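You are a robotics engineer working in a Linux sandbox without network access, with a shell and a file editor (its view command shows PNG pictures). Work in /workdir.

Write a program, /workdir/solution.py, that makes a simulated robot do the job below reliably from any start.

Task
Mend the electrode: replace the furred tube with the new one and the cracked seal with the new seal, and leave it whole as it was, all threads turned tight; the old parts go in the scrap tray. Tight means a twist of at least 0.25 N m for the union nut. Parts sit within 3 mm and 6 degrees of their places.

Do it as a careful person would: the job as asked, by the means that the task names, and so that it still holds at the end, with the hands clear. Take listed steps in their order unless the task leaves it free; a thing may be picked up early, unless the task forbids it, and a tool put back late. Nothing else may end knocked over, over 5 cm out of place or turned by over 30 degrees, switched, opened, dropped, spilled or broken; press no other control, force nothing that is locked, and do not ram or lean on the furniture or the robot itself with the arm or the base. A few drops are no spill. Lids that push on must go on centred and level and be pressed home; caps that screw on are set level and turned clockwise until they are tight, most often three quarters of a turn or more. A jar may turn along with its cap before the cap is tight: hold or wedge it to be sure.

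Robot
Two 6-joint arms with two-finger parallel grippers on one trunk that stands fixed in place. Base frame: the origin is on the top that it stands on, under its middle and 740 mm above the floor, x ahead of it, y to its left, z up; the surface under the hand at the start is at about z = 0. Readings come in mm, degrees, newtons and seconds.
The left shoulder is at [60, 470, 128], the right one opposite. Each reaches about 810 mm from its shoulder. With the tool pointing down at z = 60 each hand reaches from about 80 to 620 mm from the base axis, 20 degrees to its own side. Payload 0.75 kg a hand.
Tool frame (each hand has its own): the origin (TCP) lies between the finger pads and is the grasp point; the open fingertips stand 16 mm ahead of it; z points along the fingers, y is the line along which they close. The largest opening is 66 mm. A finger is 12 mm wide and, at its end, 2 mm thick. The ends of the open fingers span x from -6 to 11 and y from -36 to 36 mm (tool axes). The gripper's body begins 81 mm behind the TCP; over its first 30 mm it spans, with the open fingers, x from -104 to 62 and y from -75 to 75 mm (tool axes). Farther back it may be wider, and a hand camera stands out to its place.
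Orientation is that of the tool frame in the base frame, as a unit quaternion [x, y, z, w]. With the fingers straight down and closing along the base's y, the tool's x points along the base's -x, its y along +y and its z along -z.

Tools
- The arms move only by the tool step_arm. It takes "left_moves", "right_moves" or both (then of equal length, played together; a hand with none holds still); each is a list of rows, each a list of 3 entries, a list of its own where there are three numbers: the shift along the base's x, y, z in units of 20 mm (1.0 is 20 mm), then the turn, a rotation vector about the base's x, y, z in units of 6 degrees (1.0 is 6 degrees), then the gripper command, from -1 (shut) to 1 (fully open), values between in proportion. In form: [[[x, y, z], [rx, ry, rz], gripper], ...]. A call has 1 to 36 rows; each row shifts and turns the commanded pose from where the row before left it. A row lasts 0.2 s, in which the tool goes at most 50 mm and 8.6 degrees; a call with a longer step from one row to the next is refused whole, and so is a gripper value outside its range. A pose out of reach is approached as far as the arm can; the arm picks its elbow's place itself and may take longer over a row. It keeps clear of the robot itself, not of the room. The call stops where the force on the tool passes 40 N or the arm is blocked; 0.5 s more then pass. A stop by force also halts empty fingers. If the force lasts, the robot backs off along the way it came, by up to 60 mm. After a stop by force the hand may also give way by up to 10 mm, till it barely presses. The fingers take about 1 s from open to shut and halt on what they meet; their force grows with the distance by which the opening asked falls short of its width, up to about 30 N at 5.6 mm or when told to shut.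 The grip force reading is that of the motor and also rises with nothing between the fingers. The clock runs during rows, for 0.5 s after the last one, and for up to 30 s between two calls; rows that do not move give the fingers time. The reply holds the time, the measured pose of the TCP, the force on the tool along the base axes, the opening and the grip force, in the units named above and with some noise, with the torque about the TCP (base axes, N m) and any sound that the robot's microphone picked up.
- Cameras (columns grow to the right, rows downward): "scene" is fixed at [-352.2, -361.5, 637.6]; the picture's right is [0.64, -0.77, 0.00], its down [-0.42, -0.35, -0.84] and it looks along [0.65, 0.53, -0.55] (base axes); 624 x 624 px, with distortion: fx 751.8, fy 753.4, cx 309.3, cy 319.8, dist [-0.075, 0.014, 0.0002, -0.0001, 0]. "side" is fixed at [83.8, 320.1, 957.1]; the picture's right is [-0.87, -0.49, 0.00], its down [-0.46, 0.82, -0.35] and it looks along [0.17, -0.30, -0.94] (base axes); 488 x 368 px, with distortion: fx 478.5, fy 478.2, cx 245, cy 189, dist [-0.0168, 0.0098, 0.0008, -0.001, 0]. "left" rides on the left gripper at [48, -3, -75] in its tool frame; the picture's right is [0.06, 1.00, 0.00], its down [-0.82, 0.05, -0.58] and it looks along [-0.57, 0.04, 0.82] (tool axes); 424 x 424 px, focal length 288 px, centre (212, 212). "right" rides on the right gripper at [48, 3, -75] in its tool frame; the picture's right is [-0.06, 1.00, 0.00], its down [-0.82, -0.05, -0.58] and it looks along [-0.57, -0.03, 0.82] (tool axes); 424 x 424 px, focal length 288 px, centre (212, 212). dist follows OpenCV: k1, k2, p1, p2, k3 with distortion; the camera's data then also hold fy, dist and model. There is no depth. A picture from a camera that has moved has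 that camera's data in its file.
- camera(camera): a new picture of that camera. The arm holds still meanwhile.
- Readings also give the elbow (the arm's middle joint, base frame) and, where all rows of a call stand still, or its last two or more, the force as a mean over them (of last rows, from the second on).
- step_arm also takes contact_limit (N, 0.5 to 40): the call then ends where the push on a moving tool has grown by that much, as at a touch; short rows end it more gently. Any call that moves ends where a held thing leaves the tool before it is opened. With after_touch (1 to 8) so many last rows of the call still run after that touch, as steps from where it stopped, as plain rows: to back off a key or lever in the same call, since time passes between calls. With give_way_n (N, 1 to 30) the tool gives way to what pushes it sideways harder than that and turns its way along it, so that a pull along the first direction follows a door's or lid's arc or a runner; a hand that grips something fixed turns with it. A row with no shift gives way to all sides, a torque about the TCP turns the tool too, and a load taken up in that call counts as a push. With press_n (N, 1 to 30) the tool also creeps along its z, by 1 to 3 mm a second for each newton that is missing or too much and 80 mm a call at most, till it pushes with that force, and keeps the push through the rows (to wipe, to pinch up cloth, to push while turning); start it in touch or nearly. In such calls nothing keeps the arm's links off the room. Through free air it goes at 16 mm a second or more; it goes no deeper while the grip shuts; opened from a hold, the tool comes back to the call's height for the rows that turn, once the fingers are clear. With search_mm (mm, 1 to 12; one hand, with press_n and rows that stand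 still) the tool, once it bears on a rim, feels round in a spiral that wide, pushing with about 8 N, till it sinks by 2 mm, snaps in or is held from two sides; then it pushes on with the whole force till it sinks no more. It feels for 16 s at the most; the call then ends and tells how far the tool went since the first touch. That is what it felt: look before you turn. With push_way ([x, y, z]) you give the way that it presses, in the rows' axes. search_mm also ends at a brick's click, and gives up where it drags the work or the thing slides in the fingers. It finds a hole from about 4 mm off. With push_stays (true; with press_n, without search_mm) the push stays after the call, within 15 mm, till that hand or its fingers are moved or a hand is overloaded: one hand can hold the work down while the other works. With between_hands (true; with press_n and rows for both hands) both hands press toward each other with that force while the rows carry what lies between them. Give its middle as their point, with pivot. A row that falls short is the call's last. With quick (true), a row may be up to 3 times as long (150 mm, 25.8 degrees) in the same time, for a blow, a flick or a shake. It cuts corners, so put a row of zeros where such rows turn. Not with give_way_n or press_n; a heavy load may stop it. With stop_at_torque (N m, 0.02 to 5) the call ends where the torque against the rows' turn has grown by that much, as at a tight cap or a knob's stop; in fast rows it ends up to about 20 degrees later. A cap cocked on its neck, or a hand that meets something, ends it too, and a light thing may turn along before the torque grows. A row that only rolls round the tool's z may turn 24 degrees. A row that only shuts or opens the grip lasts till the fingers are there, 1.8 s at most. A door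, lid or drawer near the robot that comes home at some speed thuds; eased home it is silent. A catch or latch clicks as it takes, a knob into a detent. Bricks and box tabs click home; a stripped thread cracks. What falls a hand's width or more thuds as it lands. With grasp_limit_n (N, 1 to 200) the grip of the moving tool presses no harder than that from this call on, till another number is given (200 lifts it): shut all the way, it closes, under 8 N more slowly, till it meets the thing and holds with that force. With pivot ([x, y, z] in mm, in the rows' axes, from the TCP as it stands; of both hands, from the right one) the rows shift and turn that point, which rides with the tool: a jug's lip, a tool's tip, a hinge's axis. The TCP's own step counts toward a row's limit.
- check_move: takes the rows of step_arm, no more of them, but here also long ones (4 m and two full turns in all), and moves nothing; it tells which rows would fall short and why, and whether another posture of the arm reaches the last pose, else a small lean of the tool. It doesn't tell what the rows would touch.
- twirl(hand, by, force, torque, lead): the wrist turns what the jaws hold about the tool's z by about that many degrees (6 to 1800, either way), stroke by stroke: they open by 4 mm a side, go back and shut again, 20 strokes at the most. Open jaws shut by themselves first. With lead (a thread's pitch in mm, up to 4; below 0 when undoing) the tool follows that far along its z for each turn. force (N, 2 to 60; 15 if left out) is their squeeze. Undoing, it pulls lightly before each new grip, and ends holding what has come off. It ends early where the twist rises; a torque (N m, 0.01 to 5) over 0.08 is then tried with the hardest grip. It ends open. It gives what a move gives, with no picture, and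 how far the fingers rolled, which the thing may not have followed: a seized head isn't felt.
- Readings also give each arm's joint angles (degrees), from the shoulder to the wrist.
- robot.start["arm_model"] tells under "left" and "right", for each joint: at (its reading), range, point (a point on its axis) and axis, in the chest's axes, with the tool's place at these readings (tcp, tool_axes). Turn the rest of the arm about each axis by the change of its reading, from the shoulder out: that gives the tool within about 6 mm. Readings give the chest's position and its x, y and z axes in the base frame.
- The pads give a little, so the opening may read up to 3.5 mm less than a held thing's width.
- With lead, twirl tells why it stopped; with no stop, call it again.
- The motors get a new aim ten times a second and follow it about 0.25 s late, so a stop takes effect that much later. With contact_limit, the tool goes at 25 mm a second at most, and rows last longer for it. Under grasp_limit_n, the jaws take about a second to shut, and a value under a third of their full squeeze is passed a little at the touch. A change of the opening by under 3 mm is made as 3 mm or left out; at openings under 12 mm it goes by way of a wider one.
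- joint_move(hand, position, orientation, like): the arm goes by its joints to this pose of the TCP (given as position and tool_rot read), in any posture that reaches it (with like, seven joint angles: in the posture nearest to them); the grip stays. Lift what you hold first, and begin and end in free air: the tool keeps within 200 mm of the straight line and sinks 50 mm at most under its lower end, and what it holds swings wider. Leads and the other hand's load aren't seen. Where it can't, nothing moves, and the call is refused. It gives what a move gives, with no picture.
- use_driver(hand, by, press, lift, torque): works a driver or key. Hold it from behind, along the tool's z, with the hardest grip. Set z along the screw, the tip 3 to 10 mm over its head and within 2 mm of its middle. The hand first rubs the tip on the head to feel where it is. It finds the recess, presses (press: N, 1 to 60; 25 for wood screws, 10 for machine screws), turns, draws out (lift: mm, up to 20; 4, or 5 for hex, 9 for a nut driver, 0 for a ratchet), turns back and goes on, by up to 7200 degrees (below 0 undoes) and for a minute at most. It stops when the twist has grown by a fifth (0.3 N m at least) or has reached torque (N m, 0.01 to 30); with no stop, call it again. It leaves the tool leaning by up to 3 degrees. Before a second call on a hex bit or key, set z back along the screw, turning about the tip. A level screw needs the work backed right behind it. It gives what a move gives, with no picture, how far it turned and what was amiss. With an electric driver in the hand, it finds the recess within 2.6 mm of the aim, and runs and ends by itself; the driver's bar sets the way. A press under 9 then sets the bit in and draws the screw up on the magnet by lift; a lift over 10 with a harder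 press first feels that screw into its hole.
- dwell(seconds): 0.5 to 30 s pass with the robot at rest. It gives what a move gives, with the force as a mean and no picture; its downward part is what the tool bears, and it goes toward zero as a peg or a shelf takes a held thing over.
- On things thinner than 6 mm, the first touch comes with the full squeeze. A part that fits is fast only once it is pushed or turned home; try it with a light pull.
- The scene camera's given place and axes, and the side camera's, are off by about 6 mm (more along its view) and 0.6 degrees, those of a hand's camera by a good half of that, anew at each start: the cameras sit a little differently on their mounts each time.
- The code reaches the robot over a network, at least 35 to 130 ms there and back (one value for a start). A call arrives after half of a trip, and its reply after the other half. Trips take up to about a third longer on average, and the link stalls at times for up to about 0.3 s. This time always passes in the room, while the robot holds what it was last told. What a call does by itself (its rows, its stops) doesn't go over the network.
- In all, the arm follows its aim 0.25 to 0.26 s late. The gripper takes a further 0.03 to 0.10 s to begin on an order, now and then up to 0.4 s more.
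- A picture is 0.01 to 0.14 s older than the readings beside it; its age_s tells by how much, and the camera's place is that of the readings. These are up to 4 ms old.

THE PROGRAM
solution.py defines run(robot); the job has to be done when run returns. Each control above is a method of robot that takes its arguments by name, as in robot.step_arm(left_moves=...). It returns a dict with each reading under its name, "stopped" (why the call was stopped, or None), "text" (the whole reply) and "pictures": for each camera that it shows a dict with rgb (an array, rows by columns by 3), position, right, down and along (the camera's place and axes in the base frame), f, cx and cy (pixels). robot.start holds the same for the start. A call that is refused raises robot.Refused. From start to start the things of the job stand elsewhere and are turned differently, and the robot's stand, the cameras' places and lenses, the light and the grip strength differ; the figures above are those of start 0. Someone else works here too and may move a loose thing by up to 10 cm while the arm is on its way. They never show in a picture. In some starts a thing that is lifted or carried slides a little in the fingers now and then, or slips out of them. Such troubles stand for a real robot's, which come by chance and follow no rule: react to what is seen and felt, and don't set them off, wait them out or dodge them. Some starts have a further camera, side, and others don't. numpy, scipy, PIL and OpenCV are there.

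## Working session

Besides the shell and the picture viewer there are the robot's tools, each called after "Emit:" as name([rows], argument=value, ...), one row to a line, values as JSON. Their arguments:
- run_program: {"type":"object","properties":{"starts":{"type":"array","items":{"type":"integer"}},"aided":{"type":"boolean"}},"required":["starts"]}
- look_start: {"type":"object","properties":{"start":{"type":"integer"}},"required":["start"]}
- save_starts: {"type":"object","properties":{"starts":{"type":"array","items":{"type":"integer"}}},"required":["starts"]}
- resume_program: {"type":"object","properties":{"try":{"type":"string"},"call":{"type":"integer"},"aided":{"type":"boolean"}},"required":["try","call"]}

Start 0 reads:
clock: 0.0
left_position: [313.7, 166.2, 299.5]
left_tool_rot: [0.001, 1.0, 0.003, -0.003]
left_ft_force: [-0.2, 0.3, -0.2]
left_torque: [-0.01, -0.02, 0.01]
left_grip_width: 65.9
left_grasp_force: 0.0
left_joint angles: [50.2, 9.8, 0.0, 63.5, 0.0, 107.2, 50.1]
left_elbow: [130.0, 385.9, 412.9]
right_position: [284.8, -56.5, 297.5]
right_tool_rot: [-0.001, 1.0, -0.006, -0.004]
right_ft_force: [0.5, 0.9, -1.1]
right_torque: [-0.03, -0.03, 0.04]
right_grip_width: 65.9
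right_grasp_force: 0.1
right_joint angles: [61.5, 33.3, 0.0, 26.4, 0.1, 121.1, 61.4]
right_elbow: [162.9, -281.1, 345.9]
chest position: [-0.1, 0.0, 127.8]
chest axes: [[1.0, 0.0, 0.0], [0.0, 1.0, 0.0], [0.0, 0.0, 1.0]]
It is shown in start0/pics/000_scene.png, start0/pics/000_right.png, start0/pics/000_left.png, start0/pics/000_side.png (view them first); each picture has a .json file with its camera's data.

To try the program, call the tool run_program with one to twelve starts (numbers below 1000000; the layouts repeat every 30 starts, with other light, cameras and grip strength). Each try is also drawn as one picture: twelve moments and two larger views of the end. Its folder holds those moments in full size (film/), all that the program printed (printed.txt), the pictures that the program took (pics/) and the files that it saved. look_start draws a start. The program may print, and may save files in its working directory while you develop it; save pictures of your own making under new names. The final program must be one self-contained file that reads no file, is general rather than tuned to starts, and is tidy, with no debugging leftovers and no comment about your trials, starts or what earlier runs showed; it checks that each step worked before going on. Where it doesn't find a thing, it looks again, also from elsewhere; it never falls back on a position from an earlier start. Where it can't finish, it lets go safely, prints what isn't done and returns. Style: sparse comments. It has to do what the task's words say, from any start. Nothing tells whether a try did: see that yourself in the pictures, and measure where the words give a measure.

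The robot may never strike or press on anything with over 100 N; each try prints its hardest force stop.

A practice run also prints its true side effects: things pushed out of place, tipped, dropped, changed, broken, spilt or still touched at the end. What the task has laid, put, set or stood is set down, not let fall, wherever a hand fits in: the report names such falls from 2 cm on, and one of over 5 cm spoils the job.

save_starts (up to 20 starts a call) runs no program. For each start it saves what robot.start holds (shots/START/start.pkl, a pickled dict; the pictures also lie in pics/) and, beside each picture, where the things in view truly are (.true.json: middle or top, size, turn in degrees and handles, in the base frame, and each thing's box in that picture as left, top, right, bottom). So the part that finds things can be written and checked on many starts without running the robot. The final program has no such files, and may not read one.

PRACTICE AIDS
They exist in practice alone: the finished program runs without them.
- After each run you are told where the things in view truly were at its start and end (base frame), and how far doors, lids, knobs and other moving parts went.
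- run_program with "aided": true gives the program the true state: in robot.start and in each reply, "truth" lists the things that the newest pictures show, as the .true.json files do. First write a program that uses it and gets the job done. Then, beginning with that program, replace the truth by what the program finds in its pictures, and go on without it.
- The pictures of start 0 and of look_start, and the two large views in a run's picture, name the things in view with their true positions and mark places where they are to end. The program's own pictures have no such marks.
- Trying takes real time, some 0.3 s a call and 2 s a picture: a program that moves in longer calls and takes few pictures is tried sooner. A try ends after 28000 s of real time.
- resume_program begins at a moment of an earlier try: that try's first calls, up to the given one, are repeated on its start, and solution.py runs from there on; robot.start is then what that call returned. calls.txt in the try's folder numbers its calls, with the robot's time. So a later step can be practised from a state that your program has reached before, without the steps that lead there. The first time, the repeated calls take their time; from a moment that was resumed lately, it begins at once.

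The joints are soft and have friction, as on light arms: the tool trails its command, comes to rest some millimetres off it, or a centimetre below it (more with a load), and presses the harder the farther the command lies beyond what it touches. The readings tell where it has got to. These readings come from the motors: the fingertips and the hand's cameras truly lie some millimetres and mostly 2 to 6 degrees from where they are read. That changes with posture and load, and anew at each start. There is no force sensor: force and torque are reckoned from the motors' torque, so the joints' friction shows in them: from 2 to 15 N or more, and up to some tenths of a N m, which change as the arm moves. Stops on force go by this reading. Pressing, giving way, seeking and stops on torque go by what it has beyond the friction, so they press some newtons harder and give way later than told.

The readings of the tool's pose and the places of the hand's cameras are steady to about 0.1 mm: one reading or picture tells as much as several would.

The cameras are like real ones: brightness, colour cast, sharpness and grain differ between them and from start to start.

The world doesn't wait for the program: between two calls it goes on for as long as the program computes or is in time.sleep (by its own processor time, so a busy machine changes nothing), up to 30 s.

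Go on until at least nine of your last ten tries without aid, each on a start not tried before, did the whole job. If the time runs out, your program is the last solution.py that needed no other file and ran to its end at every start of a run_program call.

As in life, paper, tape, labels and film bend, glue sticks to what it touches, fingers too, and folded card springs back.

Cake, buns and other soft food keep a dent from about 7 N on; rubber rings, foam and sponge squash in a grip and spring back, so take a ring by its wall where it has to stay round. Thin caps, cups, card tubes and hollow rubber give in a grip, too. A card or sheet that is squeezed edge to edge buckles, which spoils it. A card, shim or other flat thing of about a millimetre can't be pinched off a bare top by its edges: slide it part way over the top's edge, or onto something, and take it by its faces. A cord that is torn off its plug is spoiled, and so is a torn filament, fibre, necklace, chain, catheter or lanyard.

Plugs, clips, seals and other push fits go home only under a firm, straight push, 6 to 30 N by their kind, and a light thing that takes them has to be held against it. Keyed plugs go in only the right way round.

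```bash
cd /workdir; ls -laR . | head -50; for f in start0/pics/*.json; do echo $f; cat $f; echo; done; nproc; free -g; python3 -c "import cv2, scipy, numpy; print(cv2.__version__, scipy.__version__, numpy.__version__)"
```

```text
.:
total 16
drwxr-xr-x  4 agent agent 4096 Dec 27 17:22 .
drwxr-xr-x 22 root  root  4096 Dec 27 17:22 ..
drwxr-xr-x  2 agent agent 4096 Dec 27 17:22 pics
drwxr-xr-x  3 agent agent 4096 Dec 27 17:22 start0

./pics:
total 8
drwxr-xr-x 2 agent agent 4096 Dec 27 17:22 .
drwxr-xr-x 4 agent agent 4096 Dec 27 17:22 ..

./start0:
total 12
drwxr-xr-x 3 agent agent 4096 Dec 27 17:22 .
drwxr-xr-x 4 agent agent 4096 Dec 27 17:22 ..
drwxr-xr-x 2 agent agent 4096 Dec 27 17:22 pics

./start0/pics:
total 1220
drwxr-xr-x 2 agent agent   4096 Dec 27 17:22 .
drwxr-xr-x 3 agent agent   4096 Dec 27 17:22 ..
-rw-r--r-- 1 agent agent    193 Jan  1  1970 000_left.json
-rw-r--r-- 1 agent agent 235934 Jan  1  1970 000_left.png
-rw-r--r-- 1 agent agent    197 Jan  1  1970 000_right.json
-rw-r--r-- 1 agent agent 205092 Jan  1  1970 000_right.png
-rw-r--r-- 1 agent agent    274 Jan  1  1970 000_scene.json
-rw-r--r-- 1 agent agent 526024 Jan  1  1970 000_scene.png
-rw-r--r-- 1 agent agent    272 Jan  1  1970 000_side.json
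-rw-r--r-- 1 agent agent 247561 Jan  1  1970 000_side.png
start0/pics/000_left.json
{"position": [265.3, 162.5, 374.3], "right": [-0.0571, 0.9983, 0.008], "down": [0.819, 0.0423, 0.5721], "along": [0.5709, 0.0392, -0.8202], "f": 288.0, "cx": 212.0, "cy": 212.0, "age_s": 0.035}
start0/pics/000_right.json
{"position": [237.5, -51.8, 372.2], "right": [0.0601, 0.9981, -0.0123], "down": [0.8198, -0.0423, 0.5711], "along": [0.5696, -0.0444, -0.8208], "f": 288.0, "cx": 212.0, "cy": 212.0, "age_s": 0.041}
start0/pics/000_scene.json
{"position": [-352.2, -361.5, 637.6], "right": [0.6372, -0.7707, 0.0], "down": [-0.4201, -0.3473, -0.8384], "along": [0.6461, 0.5342, -0.5451], "f": 751.8, "cx": 309.3, "cy": 319.8, "fy": 753.4, "dist": [-0.075, 0.014, 0.0002, -0.0001, 0], "model": "radial", "age_s": 0.079}
start0/pics/000_side.json
{"position": [83.8, 320.1, 957.1], "right": [-0.8707, -0.4918, 0.0], "down": [-0.461, 0.8162, -0.3483], "along": [0.1713, -0.3033, -0.9374], "f": 478.5, "cx": 245.0, "cy": 189.0, "fy": 478.2, "dist": [-0.0168, 0.0098, 0.0008, -0.001, 0], "model": "radial", "age_s": 0.047}
2
               total        used        free      shared  buff/cache   available
Mem:               3           0           3           0           0           3
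Swap:              0           0           0
4.12.0 1.16.1 2.3.5
```

View /workdir/start0/pics/000_scene.png

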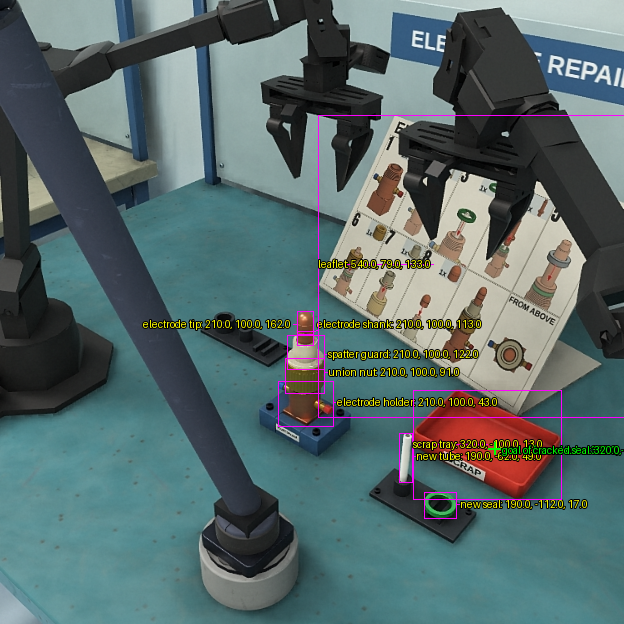

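View /workdir/start0/pics/000_right.png

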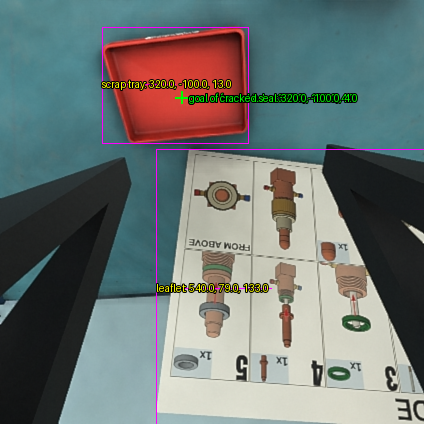

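View /workdir/start0/pics/000_left.png

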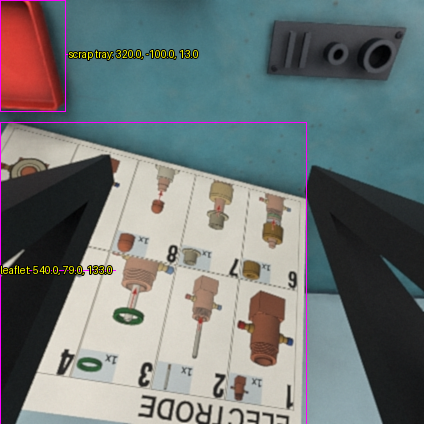

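View /workdir/start0/pics/000_side.png

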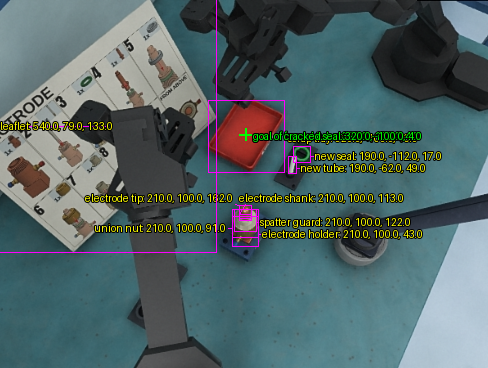

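Emit:
save_starts(starts=[0,1,2,3,4,5,6,7,8,9,10,11,12,13,14,15,16,17,18,19])

```text
shots/0: start.pkl, pics/000_scene.true.json, pics/000_right.true.json, pics/000_left.true.json, pics/000_side.true.json
shots/1: start.pkl, pics/000_scene.true.json, pics/000_right.true.json, pics/000_left.true.json, pics/000_side.true.json
shots/2: start.pkl, pics/000_scene.true.json, pics/000_right.true.json, pics/000_left.true.json, pics/000_side.true.json
shots/3: start.pkl, pics/000_scene.true.json, pics/000_right.true.json, pics/000_left.true.json, pics/000_side.true.json
shots/4: start.pkl, pics/000_scene.true.json, pics/000_right.true.json, pics/000_left.true.json, pics/000_side.true.json
shots/5: start.pkl, pics/000_scene.true.json, pics/000_right.true.json, pics/000_left.true.json, pics/000_side.true.json
shots/6: start.pkl, pics/000_scene.true.json, pics/000_right.true.json, pics/000_left.true.json, pics/000_side.true.json
shots/7: start.pkl, pics/000_scene.true.json, pics/000_right.true.json, pics/000_left.true.json, pics/000_side.true.json
shots/8: start.pkl, pics/000_scene.true.json, pics/000_right.true.json, pics/000_left.true.json, pics/000_side.true.json
shots/9: start.pkl, pics/000_scene.true.json, pics/000_right.true.json, pics/000_left.true.json, pics/000_side.true.json
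shots/10: start.pkl, pics/000_scene.true.json, pics/000_right.true.json, pics/000_left.true.json, pics/000_side.true.json
shots/11: start.pkl, pics/000_scene.true.json, pics/000_right.true.json, pics/000_left.true.json, pics/000_side.true.json
shots/12: start.pkl, pics/000_scene.true.json, pics/000_right.true.json, pics/000_left.true.json, pics/000_side.true.json
shots/13: start.pkl, pics/000_scene.true.json, pics/000_right.true.json, pics/000_left.true.json, pics/000_side.true.json
shots/14: start.pkl, pics/000_scene.true.json, pics/000_right.true.json, pics/000_left.true.json, pics/000_side.true.json
shots/15: start.pkl, pics/000_scene.true.json, pics/000_right.true.json, pics/000_left.true.json, pics/000_side.true.json
shots/16: start.pkl, pics/000_scene.true.json, pics/000_right.true.json, pics/000_left.true.json, pics/000_side.true.json
shots/17: start.pkl, pics/000_scene.true.json, pics/000_right.true.json, pics/000_left.true.json, pics/000_side.true.json
shots/18: start.pkl, pics/000_scene.true.json, pics/000_right.true.json, pics/000_left.true.json, pics/000_side.true.json
shots/19: start.pkl, pics/000_scene.true.json, pics/000_right.true.json, pics/000_left.true.json, pics/000_side.true.json
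```

Emit:
save_starts(starts=[20,21,22,23,24,25,26,27,28,29])

```text
shots/20: start.pkl, pics/000_scene.true.json, pics/000_right.true.json, pics/000_left.true.json, pics/000_side.true.json
shots/21: start.pkl, pics/000_scene.true.json, pics/000_right.true.json, pics/000_left.true.json, pics/000_side.true.json
shots/22: start.pkl, pics/000_scene.true.json, pics/000_right.true.json, pics/000_left.true.json, pics/000_side.true.json
shots/23: start.pkl, pics/000_scene.true.json, pics/000_right.true.json, pics/000_left.true.json, pics/000_side.true.json
shots/24: start.pkl, pics/000_scene.true.json, pics/000_right.true.json, pics/000_left.true.json, pics/000_side.true.json
shots/25: start.pkl, pics/000_scene.true.json, pics/000_right.true.json, pics/000_left.true.json, pics/000_side.true.json
shots/26: start.pkl, pics/000_scene.true.json, pics/000_right.true.json, pics/000_left.true.json, pics/000_side.true.json
shots/27: start.pkl, pics/000_scene.true.json, pics/000_right.true.json, pics/000_left.true.json, pics/000_side.true.json
shots/28: start.pkl, pics/000_scene.true.json, pics/000_right.true.json, pics/000_left.true.json, pics/000_side.true.json
shots/29: start.pkl, pics/000_scene.true.json, pics/000_right.true.json, pics/000_left.true.json, pics/000_side.true.json
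```

```bash
cd /workdir; ls shots/0 shots/0/pics; cat shots/0/pics/000_scene.true.json; echo; python3 -c "
import pickle
d=pickle.load(open('shots/0/start.pkl','rb'))
for k,v in d.items():
    if k=='pictures':
        for c,p in v.items(): print(c,{a:(b if a!='rgb' else b.shape) for a,b in p.items()})
    else: print(k,':',v)
"
```

```text
shots/0:
pics
start.pkl

shots/0/pics:
000_left.json
000_left.png
000_left.true.json
000_right.json
000_right.png
000_right.true.json
000_scene.json
000_scene.png
000_scene.true.json
000_side.json
000_side.png
000_side.true.json
{"time_s": 0.0, "things": [{"name": "new tube", "centre": [190.0, -62.0, 49.0], "size": [9.0, 9.0, 85.0], "yaw": -90.0, "tilt": 0, "foot_top_z": [6.0, 91.0], "box": [399, 433, 412, 482]}, {"name": "new seal", "centre": [190.0, -112.0, 17.0], "size": [35.0, 35.0, 6.0], "yaw": -90.0, "tilt": 0, "foot_top_z": [14.0, 20.0], "box": [424, 492, 456, 518]}, {"name": "electrode shank", "centre": [210.0, 100.0, 113.0], "size": [34.0, 34.0, 94.0], "yaw": -90.0, "tilt": 0, "foot_top_z": [66.0, 160.0], "box": [297, 331, 313, 345]}, {"name": "spatter guard", "centre": [210.0, 100.0, 122.0], "size": [44.0, 44.0, 28.0], "yaw": -90.0, "tilt": 0, "foot_top_z": [108.0, 136.0], "box": [287, 335, 324, 369]}, {"name": "union nut", "centre": [210.0, 100.0, 91.0], "size": [48.0, 48.0, 34.0], "yaw": -90.0, "tilt": 0, "foot_top_z": [74.0, 108.0], "box": [285, 358, 324, 393]}, {"name": "electrode tip", "centre": [210.0, 100.0, 162.0], "size": [20.0, 20.0, 23.0], "yaw": -90.0, "tilt": 0, "foot_top_z": [150.0, 173.0], "box": [297, 311, 313, 334]}, {"name": "scrap tray", "top": [320.0, -100.0, 4.0], "size": [138.0, 98.0], "yaw": -90.0}, {"name": "electrode holder", "centre": [210.0, 100.0, 43.0], "size": [82.0, 40.0, 85.0], "yaw": -90.0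, "tilt": 0, "foot_top_z": [0.0, 85.0], "box": [278, 381, 333, 426]}, {"name": "scrap tray", "centre": [320.0, -100.0, 13.0], "size": [150.0, 110.0, 25.0], "yaw": -90.0, "tilt": 0, "foot_top_z": [0.0, 25.0], "box": [413, 390, 561, 499]}, {"name": "leaflet", "centre": [540.0, 79.0, 133.0], "size": [420.0, 193.0, 265.0], "yaw": -103.0, "tilt": 0, "foot_top_z": [0.0, 265.0], "box": [318, 115, 628, 417]}]}
stopped : None
text : clock: 0.0
left_position: [313.7, 166.2, 299.5]
left_tool_rot: [0.001, 1.0, 0.003, -0.003]
left_ft_force: [-0.2, 0.3, -0.2]
left_torque: [-0.01, -0.02, 0.01]
left_grip_width: 65.9
left_grasp_force: 0.0
left_joint angles: [50.2, 9.8, 0.0, 63.5, 0.0, 107.2, 50.1]
left_elbow: [130.0, 385.9, 412.9]
right_position: [284.8, -56.5, 297.5]
right_tool_rot: [-0.001, 1.0, -0.006, -0.004]
right_ft_force: [0.5, 0.9, -1.1]
right_torque: [-0.03, -0.03, 0.04]
right_grip_width: 65.9
right_grasp_force: 0.1
right_joint angles: [61.5, 33.3, 0.0, 26.4, 0.1, 121.1, 61.4]
right_elbow: [162.9, -281.1, 345.9]
chest position: [-0.1, 0.0, 127.8]
chest axes: [[1.0, 0.0, 0.0], [0.0, 1.0, 0.0], [0.0, 0.0, 1.0]]
clock : 0.0
left_position : [313.7, 166.2, 299.5]
left_tool_rot : [0.001, 1.0, 0.003, -0.003]
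left_ft_force : [-0.2, 0.3, -0.2]
left_torque : [-0.01, -0.02, 0.01]
left_grip_width : 65.9
left_grasp_force : 0.0
left_joint angles : [50.2, 9.8, 0.0, 63.5, 0.0, 107.2, 50.1]
left_elbow : [130.0, 385.9, 412.9]
right_position : [284.8, -56.5, 297.5]
right_tool_rot : [-0.001, 1.0, -0.006, -0.004]
right_ft_force : [0.5, 0.9, -1.1]
right_torque : [-0.03, -0.03, 0.04]
right_grip_width : 65.9
right_grasp_force : 0.1
right_joint angles : [61.5, 33.3, 0.0, 26.4, 0.1, 121.1, 61.4]
right_elbow : [162.9, -281.1, 345.9]
chest position : [-0.1, 0.0, 127.8]
chest axes : [[1.0, 0.0, 0.0], [0.0, 1.0, 0.0], [0.0, 0.0, 1.0]]
scene {'position': array([-352.2, -361.5,  637.6]), 'right': array([ 0.6372, -0.7707,  0.    ]), 'down': array([-0.4201, -0.3473, -0.8384]), 'along': array([ 0.6461,  0.5342, -0.5451]), 'f': 751.8, 'cx': 309.3, 'cy': 319.8, 'fy': 753.4, 'dist': array([-0.075 ,  0.014 ,  0.0002, -0.0001,  0.    ]), 'model': 'radial', 'age_s': 0.079, 'rgb': (624, 624, 3)}
right {'position': array([237.5, -51.8, 372.2]), 'right': array([ 0.0601,  0.9981, -0.0123]), 'down': array([ 0.8198, -0.0423,  0.5711]), 'along': array([ 0.5696, -0.0444, -0.8208]), 'f': 288.0, 'cx': 212.0, 'cy': 212.0, 'age_s': 0.041, 'rgb': (424, 424, 3)}
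left {'position': array([265.3, 162.5, 374.3]), 'right': array([-0.0571,  0.9983,  0.008 ]), 'down': array([0.819 , 0.0423, 0.5721]), 'along': array([ 0.5709,  0.0392, -0.8202]), 'f': 288.0, 'cx': 212.0, 'cy': 212.0, 'age_s': 0.035, 'rgb': (424, 424, 3)}
side {'position': array([ 83.8, 320.1, 957.1]), 'right': array([-0.8707, -0.4918,  0.    ]), 'down': array([-0.461 ,  0.8162, -0.3483]), 'along': array([ 0.1713, -0.3033, -0.9374]), 'f': 478.5, 'cx': 245.0, 'cy': 189.0, 'fy': 478.2, 'dist': array([-0.0168,  0.0098,  0.0008, -0.001 ,  0.    ]), 'model': 'radial', 'age_s': 0.047, 'rgb': (368, 488, 3)}
arm_model : {'left': {'at': [50.17, 9.84, 0.0, 63.53, -0.02, 107.17, 50.05], 'range': [[-175.0, 175.0], [-104.0, 70.0], [0.0, 0.0], [2.0, 178.0], [-175.0, 175.0], [-105.0, 126.0], [-175.0, 175.0]], 'point': [[60.0, 470.0, -48.0], [60.0, 470.0, 0.0], [60.0, 470.0, 0.0], [130.4, 385.6, 285.4], [253.2, 238.4, 342.6], [314.6, 164.8, 371.3], [313.9, 165.6, 266.5]], 'axis': [[0.0, 0.0, -1.0], [0.7679, 0.6405, 0.0], [0.0, 0.0, 0.0], [0.7679, 0.6405, 0.0], [-0.6138, 0.7359, -0.286], [0.7679, 0.6406, 0.0003], [0.0059, -0.0075, 1.0]], 'slides': [False, False, False, False, False, False, False], 'tcp': [313.5, 166.3, 171.5], 'tool_axes': [[-1.0, 0.0011, 0.0051], [0.0012, 1.0, 0.0075], [-0.0051, 0.0075, -1.0]]}, 'right': {'at': [61.46, 33.34, 0.0, 26.37, 0.06, 121.13, 61.38], 'range': [[-175.0, 175.0], [-104.0, 70.0], [0.0, 0.0], [2.0, 178.0], [-175.0, 175.0], [-105.0, 126.0], [-175.0, 175.0]], 'point': [[60.0, -470.0, -48.0], [60.0, -470.0, 0.0], [60.0, -470.0, 0.0], [162.5, -281.5, 217.9], [245.0, -129.8, 318.8], [286.3, -53.9, 369.3], [285.5, -55.2, 264.6]], 'axis': [[0.0, 0.0, 1.0], [-0.8785, 0.4778, 0.0], [0.0, 0.0, 0.0], [-0.8785, 0.4778, 0.0], [0.4125, 0.7585, 0.5045], [-0.8787, 0.4774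, 0.0008], [-0.0077, -0.0124, -0.9999]], 'slides': [False, False, False, False, False, False, False], 'tcp': [284.8, -56.4, 169.6], 'tool_axes': [[-1.0, -0.001, 0.0069], [-0.0011, 0.9999, -0.0124], [-0.0069, -0.0124, -0.9999]]}}
```

```bash
cd /workdir; cat > summ.py <<'E'
import json,glob,pickle
for s in range(30):
    d=pickle.load(open(f'shots/{s}/start.pkl','rb'))
    T={}
    for f in glob.glob(f'shots/{s}/pics/*.true.json'):
        for t in json.load(open(f))['things']:
            if 'centre' in t: T[t['name']]=t
    print(s,list(d['pictures']),d['left_position'],d['right_position'],d['chest position'], d['arm_model']['left']['point'][1], d['arm_model']['right']['point'][1])
    for n,t in T.items():
        print('    ',n,t['centre'],t['size'],t['yaw'],t['foot_top_z'])
E
python3 summ.py | head -120
```

```text
0 ['scene', 'right', 'left', 'side'] [313.7, 166.2, 299.5] [284.8, -56.5, 297.5] [-0.1, 0.0, 127.8] [60.0, 470.0, 0.0] [60.0, -470.0, 0.0]
     new tube [190.0, -62.0, 49.0] [9.0, 9.0, 85.0] -90.0 [6.0, 91.0]
     new seal [190.0, -112.0, 17.0] [35.0, 35.0, 6.0] -90.0 [14.0, 20.0]
     electrode shank [210.0, 100.0, 113.0] [34.0, 34.0, 94.0] -90.0 [66.0, 160.0]
     spatter guard [210.0, 100.0, 122.0] [44.0, 44.0, 28.0] -90.0 [108.0, 136.0]
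     union nut [210.0, 100.0, 91.0] [48.0, 48.0, 34.0] -90.0 [74.0, 108.0]
     electrode tip [210.0, 100.0, 162.0] [20.0, 20.0, 23.0] -90.0 [150.0, 173.0]
     electrode holder [210.0, 100.0, 43.0] [82.0, 40.0, 85.0] -90.0 [0.0, 85.0]
     scrap tray [320.0, -100.0, 13.0] [150.0, 110.0, 25.0] -90.0 [0.0, 25.0]
     leaflet [540.0, 79.0, 133.0] [420.0, 193.0, 265.0] -103.0 [0.0, 265.0]
1 ['scene', 'right', 'left', 'side'] [349.7, 367.0, 300.2] [300.7, -469.7, 326.4] [-0.0, 0.0, 128.1] [60.0, 470.0, 0.0] [60.0, -470.0, 0.0]
     new tube [140.0, -12.0, 49.0] [9.0, 9.0, 85.0] -90.0 [6.0, 91.0]
     new seal [147.0, -51.0, 14.0] [35.0, 35.0, 6.0] -93.0 [4.0, 25.0]
     electrode shank [160.0, 150.0, 113.0] [34.0, 34.0, 94.0] -90.0 [66.0, 160.0]
     spatter guard [160.0, 150.0, 122.0] [44.0, 44.0, 28.0] -90.0 [108.0, 136.0]
     union nut [160.0, 150.0, 91.0] [48.0, 48.0, 34.0] -90.0 [74.0, 108.0]
     electrode tip [160.0, 150.0, 162.0] [20.0, 20.0, 23.0] -90.0 [150.0, 173.0]
     leaflet [483.0, 190.0, 133.0] [420.0, 193.0, 265.0] -89.0 [0.0, 265.0]
     electrode holder [160.0, 150.0, 43.0] [82.0, 40.0, 85.0] -90.0 [0.0, 85.0]
2 ['scene', 'right', 'left', 'side'] [292.3, 200.8, 299.7] [301.0, -469.9, 326.4] [-0.0, -0.0, 127.9] [60.0, 470.0, 0.0] [60.0, -470.0, 0.0]
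     new tube [290.0, -12.0, 49.0] [9.0, 9.0, 85.0] -90.0 [6.0, 91.0]
     new seal [290.0, -60.0, 17.0] [35.0, 35.0, 6.0] -90.0 [14.0, 20.0]
     electrode shank [310.0, 150.0, 113.0] [34.0, 34.0, 94.0] -90.0 [66.0, 160.0]
     spatter guard [310.0, 150.0, 122.0] [44.0, 44.0, 28.0] -90.0 [108.0, 136.0]
     union nut [310.0, 150.0, 91.0] [48.0, 48.0, 34.0] -90.0 [74.0, 108.0]
     electrode tip [310.0, 150.0, 162.0] [20.0, 20.0, 23.0] -90.0 [150.0, 173.0]
     electrode holder [310.0, 150.0, 43.0] [82.0, 40.0, 85.0] -90.0 [0.0, 85.0]
     leaflet [562.0, 279.0, 133.0] [420.0, 193.0, 265.0] -96.0 [0.0, 265.0]
     scrap tray [420.0, -50.0, 13.0] [150.0, 110.0, 25.0] -90.0 [0.0, 25.0]
3 ['scene', 'right', 'left', 'side'] [270.7, 105.0, 298.4] [311.5, -169.0, 298.7] [0.1, -0.1, 128.2] [60.0, 470.0, 0.0] [60.0, -470.0, 0.0]
     new tube [140.0, -112.0, 49.0] [9.0, 9.0, 85.0] -90.0 [6.0, 91.0]
     new seal [140.0, -162.0, 17.0] [35.0, 35.0, 6.0] -90.0 [14.0, 20.0]
     electrode shank [160.0, 50.0, 113.0] [34.0, 34.0, 94.0] -90.0 [66.0, 160.0]
     spatter guard [160.0, 50.0, 122.0] [44.0, 44.0, 28.0] -90.0 [108.0, 136.0]
     union nut [160.0, 50.0, 91.0] [48.0, 48.0, 34.0] -90.0 [74.0, 108.0]
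     electrode tip [160.0, 50.0, 162.0] [20.0, 20.0, 23.0] -90.0 [150.0, 173.0]
     electrode holder [160.0, 50.0, 43.0] [82.0, 40.0, 85.0] -90.0 [0.0, 85.0]
     scrap tray [270.0, -150.0, 13.0] [150.0, 110.0, 25.0] -90.0 [0.0, 25.0]
     leaflet [491.0, 120.0, 133.0] [420.0, 193.0, 265.0] -101.0 [0.0, 265.0]
4 ['scene', 'right', 'left', 'side'] [268.9, 109.1, 298.6] [258.5, -131.7, 298.7] [0.0, 0.1, 128.0] [60.0, 470.0, 0.0] [60.0, -470.0, 0.0]
     new tube [190.0, -112.0, 49.0] [9.0, 9.0, 85.0] -90.0 [6.0, 91.0]
     new seal [190.0, -162.0, 17.0] [35.0, 35.0, 6.0] -90.0 [14.0, 20.0]
     electrode shank [210.0, 50.0, 113.0] [34.0, 34.0, 94.0] -90.0 [66.0, 160.0]
     spatter guard [210.0, 50.0, 122.0] [44.0, 44.0, 28.0] -90.0 [108.0, 136.0]
     union nut [210.0, 50.0, 91.0] [48.0, 48.0, 34.0] -90.0 [74.0, 108.0]
     electrode tip [210.0, 50.0, 162.0] [20.0, 20.0, 23.0] -90.0 [150.0, 173.0]
     electrode holder [210.0, 50.0, 43.0] [82.0, 40.0, 85.0] -90.0 [0.0, 85.0]
     scrap tray [320.0, -150.0, 13.0] [150.0, 110.0, 25.0] -90.0 [0.0, 25.0]
     leaflet [524.0, 75.0, 133.0] [420.0, 193.0, 265.0] -98.0 [0.0, 265.0]
5 ['scene', 'right', 'left', 'side'] [381.1, 409.4, 299.5] [300.6, -469.8, 326.3] [-0.1, -0.0, 128.1] [60.0, 470.0, 0.0] [60.0, -470.0, 0.0]
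     new tube [240.0, -12.0, 49.0] [9.0, 9.0, 85.0] -90.0 [6.0, 91.0]
     new seal [240.0, -62.0, 17.0] [35.0, 35.0, 6.0] -90.0 [14.0, 20.0]
     electrode shank [260.0, 150.0, 113.0] [34.0, 34.0, 94.0] -90.0 [66.0, 160.0]
     spatter guard [260.0, 150.0, 122.0] [44.0, 44.0, 28.0] -90.0 [108.0, 136.0]
     union nut [260.0, 150.0, 91.0] [48.0, 48.0, 34.0] -90.0 [74.0, 108.0]
     electrode tip [260.0, 150.0, 162.0] [20.0, 20.0, 23.0] -90.0 [150.0, 173.0]
     electrode holder [260.0, 150.0, 43.0] [82.0, 40.0, 85.0] -90.0 [0.0, 85.0]
     leaflet [560.0, 118.0, 133.0] [420.0, 193.0, 265.0] -92.0 [0.0, 265.0]
6 ['scene', 'right', 'left', 'side'] [279.1, 218.7, 299.6] [300.6, -469.9, 325.9] [0.1, 0.2, 128.1] [60.0, 470.0, 0.0] [60.0, -470.0, 0.0]
     new tube [90.0, -62.0, 49.0] [9.0, 9.0, 85.0] -90.0 [6.0, 91.0]
     new seal [90.0, -112.0, 17.0] [35.0, 35.0, 6.0] -90.0 [14.0, 20.0]
     electrode shank [110.0, 100.0, 113.0] [34.0, 34.0, 94.0] -90.0 [66.0, 160.0]
     spatter guard [110.0, 100.0, 122.0] [44.0, 44.0, 28.0] -90.0 [108.0, 136.0]
     union nut [110.0, 100.0, 91.0] [48.0, 48.0, 34.0] -90.0 [74.0, 108.0]
     electrode tip [110.0, 100.0, 162.0] [20.0, 20.0, 23.0] -90.0 [150.0, 173.0]
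     electrode holder [110.0, 100.0, 43.0] [82.0, 40.0, 85.0] -90.0 [0.0, 85.0]
     leaflet [462.0, 26.0, 133.0] [420.0, 193.0, 265.0] -87.0 [0.0, 265.0]
     scrap tray [220.0, -100.0, 13.0] [150.0, 110.0, 25.0] -90.0 [0.0, 25.0]
7 ['scene', 'right', 'left', 'side'] [272.3, 102.0, 322.7] [269.9, -106.7, 323.7] [-0.0, -0.2, 128.0] [60.0, 470.0, 0.0] [60.0, -470.0, 0.0]
     new tube [240.0, -112.0, 49.0] [9.0, 9.0, 85.0] -90.0 [6.0, 91.0]
     new seal [240.0, -162.0, 17.0] [35.0, 35.0, 6.0] -90.0 [14.0, 20.0]
     electrode shank [260.0, 50.0, 113.0] [34.0, 34.0, 94.0] -90.0 [66.0, 160.0]
     spatter guard [260.0, 50.0, 122.0] [44.0, 44.0, 28.0] -90.0 [108.0, 136.0]
     union nut [260.0, 50.0, 91.0] [48.0, 48.0, 34.0] -90.0 [74.0, 108.0]
     electrode tip [260.0, 50.0, 162.0] [20.0, 20.0, 23.0] -90.0 [150.0, 173.0]
     electrode holder [260.0, 50.0, 43.0] [82.0, 40.0, 85.0] -90.0 [0.0, 85.0]
     scrap tray [370.0, -150.0, 13.0] [150.0, 110.0, 25.0] -90.0 [0.0, 25.0]
     leaflet [600.0, 12.0, 133.0] [420.0, 193.0, 265.0] -82.0 [0.0, 265.0]
8 ['scene', 'right', 'left', 'side'] [298.9, 191.3, 298.5] [285.1, -56.8, 297.5] [0.2, -0.1, 128.1] [60.0, 470.0, 0.0] [60.0, -470.0, 0.0]
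     new tube [240.0, -62.0, 49.0] [9.0, 9.0, 85.0] -90.0 [6.0, 91.0]
     new seal [240.0, -112.0, 17.0] [35.0, 35.0, 6.0] -90.0 [14.0, 20.0]
     electrode shank [260.0, 100.0, 113.0] [34.0, 34.0, 94.0] -90.0 [66.0, 160.0]
     spatter guard [260.0, 100.0, 122.0] [44.0, 44.0, 28.0] -90.0 [108.0, 136.0]
     union nut [260.0, 100.0, 91.0] [48.0, 48.0, 34.0] -90.0 [74.0, 108.0]
     electrode tip [260.0, 100.0, 162.0] [20.0, 20.0, 23.0] -90.0 [150.0, 173.0]
     electrode holder [260.0, 100.0, 43.0] [82.0, 40.0, 85.0] -90.0 [0.0, 85.0]
     scrap tray [337.0, -70.0, 13.0] [150.0, 110.0, 25.0] -83.0 [0.0, 25.0]
     leaflet [525.0, 255.0, 133.0] [420.0, 193.0, 265.0] -77.0 [0.0, 265.0]
9 ['scene', 'right', 'left', 'side'] [303.4, 183.7, 299.2] [300.7, -469.7, 326.2] [-0.0, -0.1, 128.2] [60.0, 470.0, 0.0] [60.0, -470.0, 0.0]
     new tube [240.0, -62.0, 49.0] [9.0, 9.0, 85.0] -90.0 [6.0, 91.0]
     new seal [240.0, -112.0, 17.0] [35.0, 35.0, 6.0] -90.0 [14.0, 20.0]
     electrode shank [260.0, 100.0, 113.0] [34.0, 34.0, 94.0] -90.0 [66.0, 160.0]
     spatter guard [260.0, 100.0, 122.0] [44.0, 44.0, 28.0] -90.0 [108.0, 136.0]
     union nut [260.0, 100.0, 91.0] [48.0, 48.0, 34.0] -90.0 [74.0, 108.0]
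     electrode tip [260.0, 100.0, 162.0] [20.0, 20.0, 23.0] -90.0 [150.0, 173.0]
     electrode holder [260.0, 100.0, 43.0] [82.0, 40.0, 85.0] -90.0 [0.0, 85.0]
     leaflet [597.0, 163.0, 133.0] [420.0, 193.0, 265.0] -98.0 [0.0, 265.0]
     scrap tray [340.0, -75.0, 13.0] [150.0, 110.0, 25.0] -103.0 [0.0, 25.0]
10 ['scene', 'right', 'left', 'side'] [333.7, 394.9, 300.4] [301.0, -469.8, 326.1] [-0.0, 0.2, 127.9] [60.0, 470.0, 0.0] [60.0, -470.0, 0.0]
     new tube [140.0, -12.0, 49.0] [9.0, 9.0, 85.0] -90.0 [6.0, 91.0]
     new seal [140.0, -62.0, 17.0] [35.0, 35.0, 6.0] -90.0 [14.0, 20.0]
     electrode shank [160.0, 150.0, 113.0] [34.0, 34.0, 94.0] -90.0 [66.0, 160.0]
     spatter guard [160.0, 150.0, 122.0] [44.0, 44.0, 28.0] -90.0 [108.0, 136.0]
     union nut [160.0, 150.0, 91.0] [48.0, 48.0, 34.0] -90.0 [74.0, 108.0]
     electrode tip [160.0, 150.0, 162.0] [20.0, 20.0, 23.0] -90.0 [150.0, 173.0]
     leaflet [375.0, 268.0, 133.0] [420.0, 193.0, 265.0] -94.0 [0.0, 265.0]
     electrode holder [160.0, 150.0, 43.0] [82.0, 40.0, 85.0] -90.0 [0.0, 85.0]
11 ['scene', 'right', 'left', 'side'] [300.3, 469.7, 325.6] [342.7, -290.3, 300.5] [-0.1, 0.2, 128.0] [60.0, 470.0, 0.0] [60.0, -470.0, 0.0]
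     new tube [140.0, -162.0, 49.0] [9.0, 9.0, 85.0] -90.0 [6.0, 91.0]
     new seal [140.0, -212.0, 17.0] [35.0, 35.0, 6.0] -90.0 [14.0, 20.0]
     electrode shank [160.0, 0.0, 113.0] [34.0, 34.0, 94.0] -90.0 [66.0, 160.0]
     spatter guard [160.0, 0.0, 122.0] [44.0, 44.0, 28.0] -90.0 [108.0, 136.0]
     union nut [160.0, 0.0, 91.0] [48.0, 48.0, 34.0] -90.0 [74.0, 108.0]
     electrode tip [160.0, 0.0, 162.0] [20.0, 20.0, 23.0] -90.0 [150.0, 173.0]
     scrap tray [270.0, -200.0, 13.0] [150.0, 110.0, 25.0] -90.0 [0.0, 25.0]
     leaflet [418.0, 144.0, 133.0] [420.0, 193.0, 265.0] -102.0 [0.0, 265.0]
     electrode holder [160.0, 0.0, 43.0] [82.0, 40.0, 85.0] -90.0 [0.0, 85.0]
12 ['scene', 'right', 'left', 'side'] [265.0, 119.4, 298.7] [267.8, -112.6, 299.1] [-0.0, 0.2, 128.1] [60.0, 470.0, 0.0] [60.0, -470.0, 0.0]
     new tube [190.0, -112.0, 49.0] [9.0, 9.0, 85.0] -90.0 [6.0, 91.0]
     new seal [190.0, -162.0, 17.0] [35.0, 35.0, 6.0] -90.0 [14.0, 20.0]
```

```bash
cd /workdir; mkdir -p v; python3 -c "
from PIL import Image
ims=[Image.open(f'shots/{s}/pics/000_scene.png') for s in range(6)]
W=Image.new('RGB',(624*3,624*2))
for i,im in enumerate(ims): W.paste(im,((i%3)*624,(i//3)*624))
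W.save('v/m1.png')
print([im.size for im in ims])
"
```

```text
[(624, 624), (624, 624), (624, 624), (624, 624), (624, 624), (624, 624)]
```

View /workdir/v/m1.png

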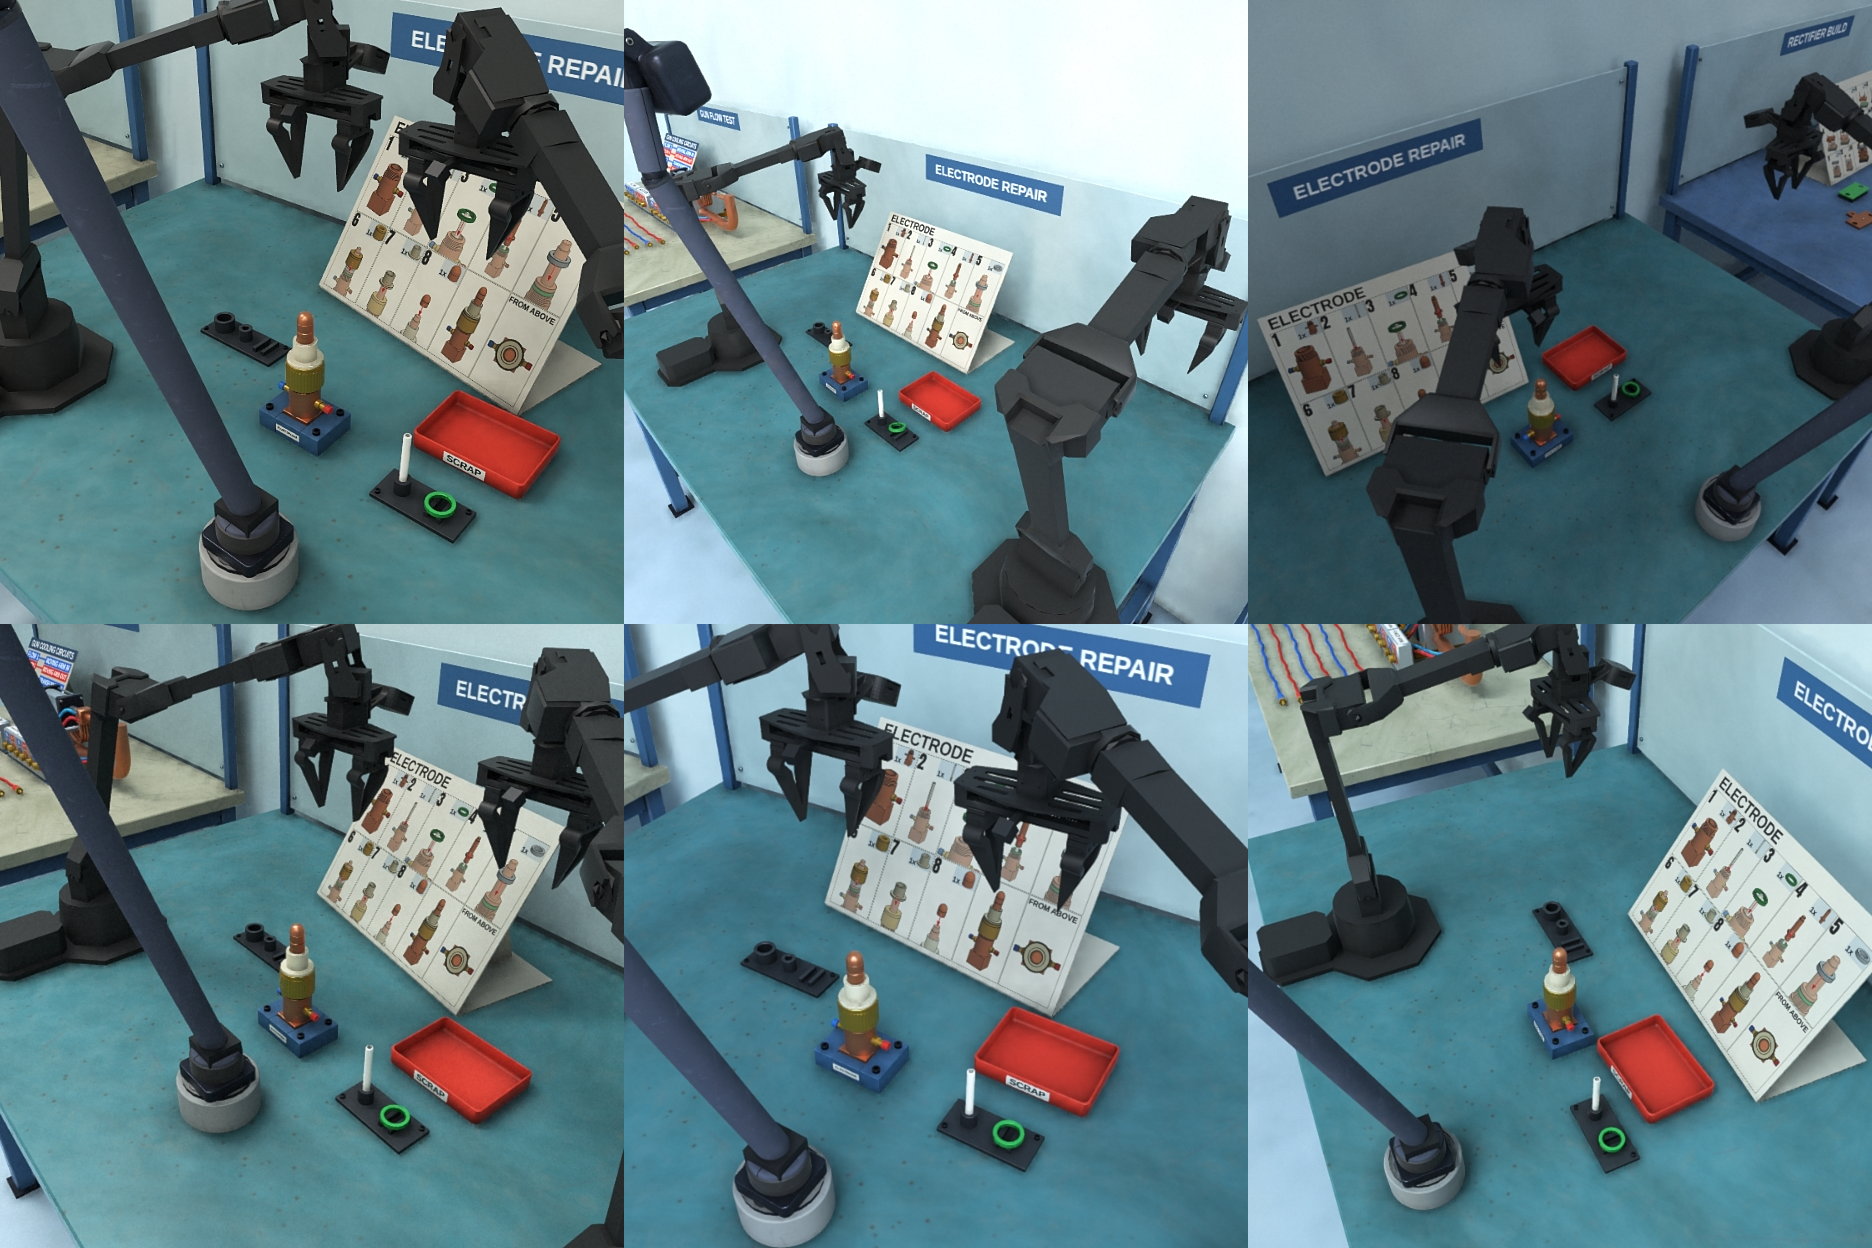

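```bash
cd /workdir; cat > summ.py <<'E'
import json,glob,pickle
import numpy as np
for s in range(30):
    d=pickle.load(open(f'shots/{s}/start.pkl','rb'))
    T={}
    for f in glob.glob(f'shots/{s}/pics/*.true.json'):
        for t in json.load(open(f))['things']:
            if 'centre' in t: T[t['name']]=t
    h=np.array(T['electrode tip']['centre'])*[1,1,0]
    def r(n):
        if n not in T: return None
        t=T[n]; return [int(x) for x in np.array(t['centre'])-h]+[int(t['yaw']),t['tilt']]
    print(s,len(d['pictures']),h[:2],'tube',r('new tube'),'seal',r('new seal'),'tray',r('scrap tray'),'leaf',T['leaflet']['centre'][:2],T['leaflet']['yaw'],'hy',T['electrode holder']['yaw'], set(T)-{'new tube','new seal','electrode shank','spatter guard','union nut','electrode tip','electrode holder','scrap tray','leaflet'}, d['pictures']['scene']['position'], int(d['pictures']['scene']['f']))
E
python3 summ.py
```

```text
0 4 [210. 100.] tube [-20, -162, 49, -90, 0] seal [-20, -212, 17, -90, 0] tray [110, -200, 13, -90, 0] leaf [540.0, 79.0] -103.0 hy -90.0 set() [-352.2 -361.5  637.6] 751
1 4 [160. 150.] tube [-20, -162, 49, -90, 0] seal [-13, -201, 14, -93, 19] tray None leaf [483.0, 190.0] -89.0 hy -90.0 set() [-343.7 -652.8  720.5] 505
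2 4 [310. 150.] tube [-20, -162, 49, -90, 0] seal [-20, -210, 17, -90, 0] tray [110, -200, 13, -90, 0] leaf [562.0, 279.0] -96.0 hy -90.0 set() [-196.2  523.3  868.8] 559
3 4 [160.  50.] tube [-20, -162, 49, -90, 0] seal [-20, -212, 17, -90, 0] tray [110, -200, 13, -90, 0] leaf [491.0, 120.0] -101.0 hy -90.0 set() [-302.2 -535.7  619.9] 684
4 4 [210.  50.] tube [-20, -162, 49, -90, 0] seal [-20, -212, 17, -90, 0] tray [110, -200, 13, -90, 0] leaf [524.0, 75.0] -98.0 hy -90.0 set() [-324.7 -375.   707.2] 777
5 4 [260. 150.] tube [-20, -162, 49, -90, 0] seal [-20, -212, 17, -90, 0] tray None leaf [560.0, 118.0] -92.0 hy -90.0 set() [ -49.5 -528.4  923.1] 777
6 4 [110. 100.] tube [-20, -162, 49, -90, 0] seal [-20, -212, 17, -90, 0] tray [110, -200, 13, -90, 0] leaf [462.0, 26.0] -87.0 hy -90.0 set() [-252.4  297.1  859.7] 629
7 4 [260.  50.] tube [-20, -162, 49, -90, 0] seal [-20, -212, 17, -90, 0] tray [110, -200, 13, -90, 0] leaf [600.0, 12.0] -82.0 hy -90.0 set() [-127.1  305.   782.4] 649
8 4 [260. 100.] tube [-20, -162, 49, -90, 0] seal [-20, -212, 17, -90, 0] tray [77, -170, 13, -83, 0] leaf [525.0, 255.0] -77.0 hy -90.0 set() [ 205.7 -593.4  588.3] 656
9 4 [260. 100.] tube [-20, -162, 49, -90, 0] seal [-20, -212, 17, -90, 0] tray [80, -175, 13, -103, 0] leaf [597.0, 163.0] -98.0 hy -90.0 set() [-142.1 -522.9  933.1] 777
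10 4 [160. 150.] tube [-20, -162, 49, -90, 0] seal [-20, -212, 17, -90, 0] tray None leaf [375.0, 268.0] -94.0 hy -90.0 set() [-349.2  705.7 1172.1] 777
11 4 [160.   0.] tube [-20, -162, 49, -90, 0] seal [-20, -212, 17, -90, 0] tray [110, -200, 13, -90, 0] leaf [418.0, 144.0] -102.0 hy -90.0 set() [-269.5 -467.2  786.1] 685
12 4 [210.  50.] tube [-20, -162, 49, -90, 0] seal [-20, -212, 17, -90, 0] tray [110, -200, 13, -90, 0] leaf [554.0, 122.0] -100.0 hy -90.0 set() [-230.9 -567.9  599.8] 692
13 4 [210.  50.] tube [-20, -162, 49, -90, 0] seal [-20, -212, 17, -90, 0] tray [110, -200, 13, -90, 0] leaf [441.0, 176.0] -84.0 hy -90.0 set() [-245.8 -549.7  632.4] 737
14 4 [260.   0.] tube [-20, -162, 49, -90, 0] seal [-18, -209, 17, -93, 0] tray [110, -200, 13, -90, 0] leaf [593.0, -52.0] -105.0 hy -90.0 set() [-551.  -631.2  812.3] 777
15 4 [260. 100.] tube [-20, -162, 49, -90, 0] seal [-20, -212, 17, -90, 0] tray [110, -200, 13, -90, 0] leaf [504.0, 216.0] -96.0 hy -90.0 set() [-179.2 -398.3  758.4] 777
16 4 [260.  50.] tube [-20, -162, 49, -90, 0] seal [-20, -212, 17, -90, 0] tray [110, -200, 13, -90, 0] leaf [531.0, 202.0] -77.0 hy -90.0 set() [-276.   593.8 1118. ] 777
17 4 [310. 150.] tube [-20, -162, 49, -90, 0] seal [-20, -212, 17, -90, 0] tray [110, -200, 13, -90, 0] leaf [645.0, 103.0] -84.0 hy -90.0 set() [-221.1  461.3  647.5] 654
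18 4 [260.   0.] tube [-20, -162, 49, -90, 0] seal [-20, -212, 17, -90, 0] tray [110, -200, 13, -90, 0] leaf [606.0, 8.0] -79.0 hy -90.0 set() [-82.2 600.8 852.6] 558
19 4 [210. 100.] tube [-20, -162, 49, -90, 0] seal [-12, -211, 17, -91, 0] tray [110, -200, 13, -90, 0] leaf [447.0, 255.0] -86.0 hy -90.0 set() [-583.9  853.8  787.8] 777
20 4 [160. 150.] tube [-20, -162, 49, -90, 0] seal [-20, -212, 17, -90, 0] tray None leaf [502.0, 93.0] -101.0 hy -90.0 set() [-298.8 -451.8  876.5] 777
21 4 [210.  50.] tube [-20, -162, 49, -90, 0] seal [-14, -211, 17, -93, 0] tray [110, -200, 13, -90, 0] leaf [544.0, 85.0] -79.0 hy -90.0 set() [-13.3 453.  796.5] 572
22 4 [260. 100.] tube [-20, -162, 49, -90, 0] seal [-20, -212, 17, -90, 0] tray [110, -200, 13, -90, 0] leaf [534.0, 219.0] -104.0 hy -90.0 set() [-269.4 -235.6  783.2] 753
23 4 [160.  50.] tube [-20, -162, 49, -90, 0] seal [-20, -212, 17, -90, 0] tray [110, -200, 13, -90, 0] leaf [391.0, 204.0] -100.0 hy -90.0 set() [-225.8  671.2  716.4] 605Traceback (most recent call last):
  File "/workdir/summ.py", line 13, in <module>
    print(s,len(d['pictures']),h[:2],'tube',r('new tube'),'seal',r('new seal'),'tray',r('scrap tray'),'leaf',T['leaflet']['centre'][:2],T['leaflet']['yaw'],'hy',T['electrode holder']['yaw'], set(T)-{'new tube','new seal','electrode shank','spatter guard','union nut','electrode tip','electrode holder','scrap tray','leaflet'}, d['pictures']['scene']['position'], int(d['pictures']['scene']['f']))
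                                                                                                             ~^^^^^^^^^^^
KeyError: 'leaflet'
```

```bash
cd /workdir; python3 -c "
from PIL import Image
im=Image.open('shots/0/pics/000_scene.png')
a=im.crop((190,290,370,470)).resize((900,900),Image.LANCZOS)
b=im.crop((360,380,570,560)).resize((1050,900),Image.LANCZOS)
W=Image.new('RGB',(1950,900)); W.paste(a,(0,0)); W.paste(b,(900,0)); W.save('v/m2.png')
"
```

```text
(no output)
```

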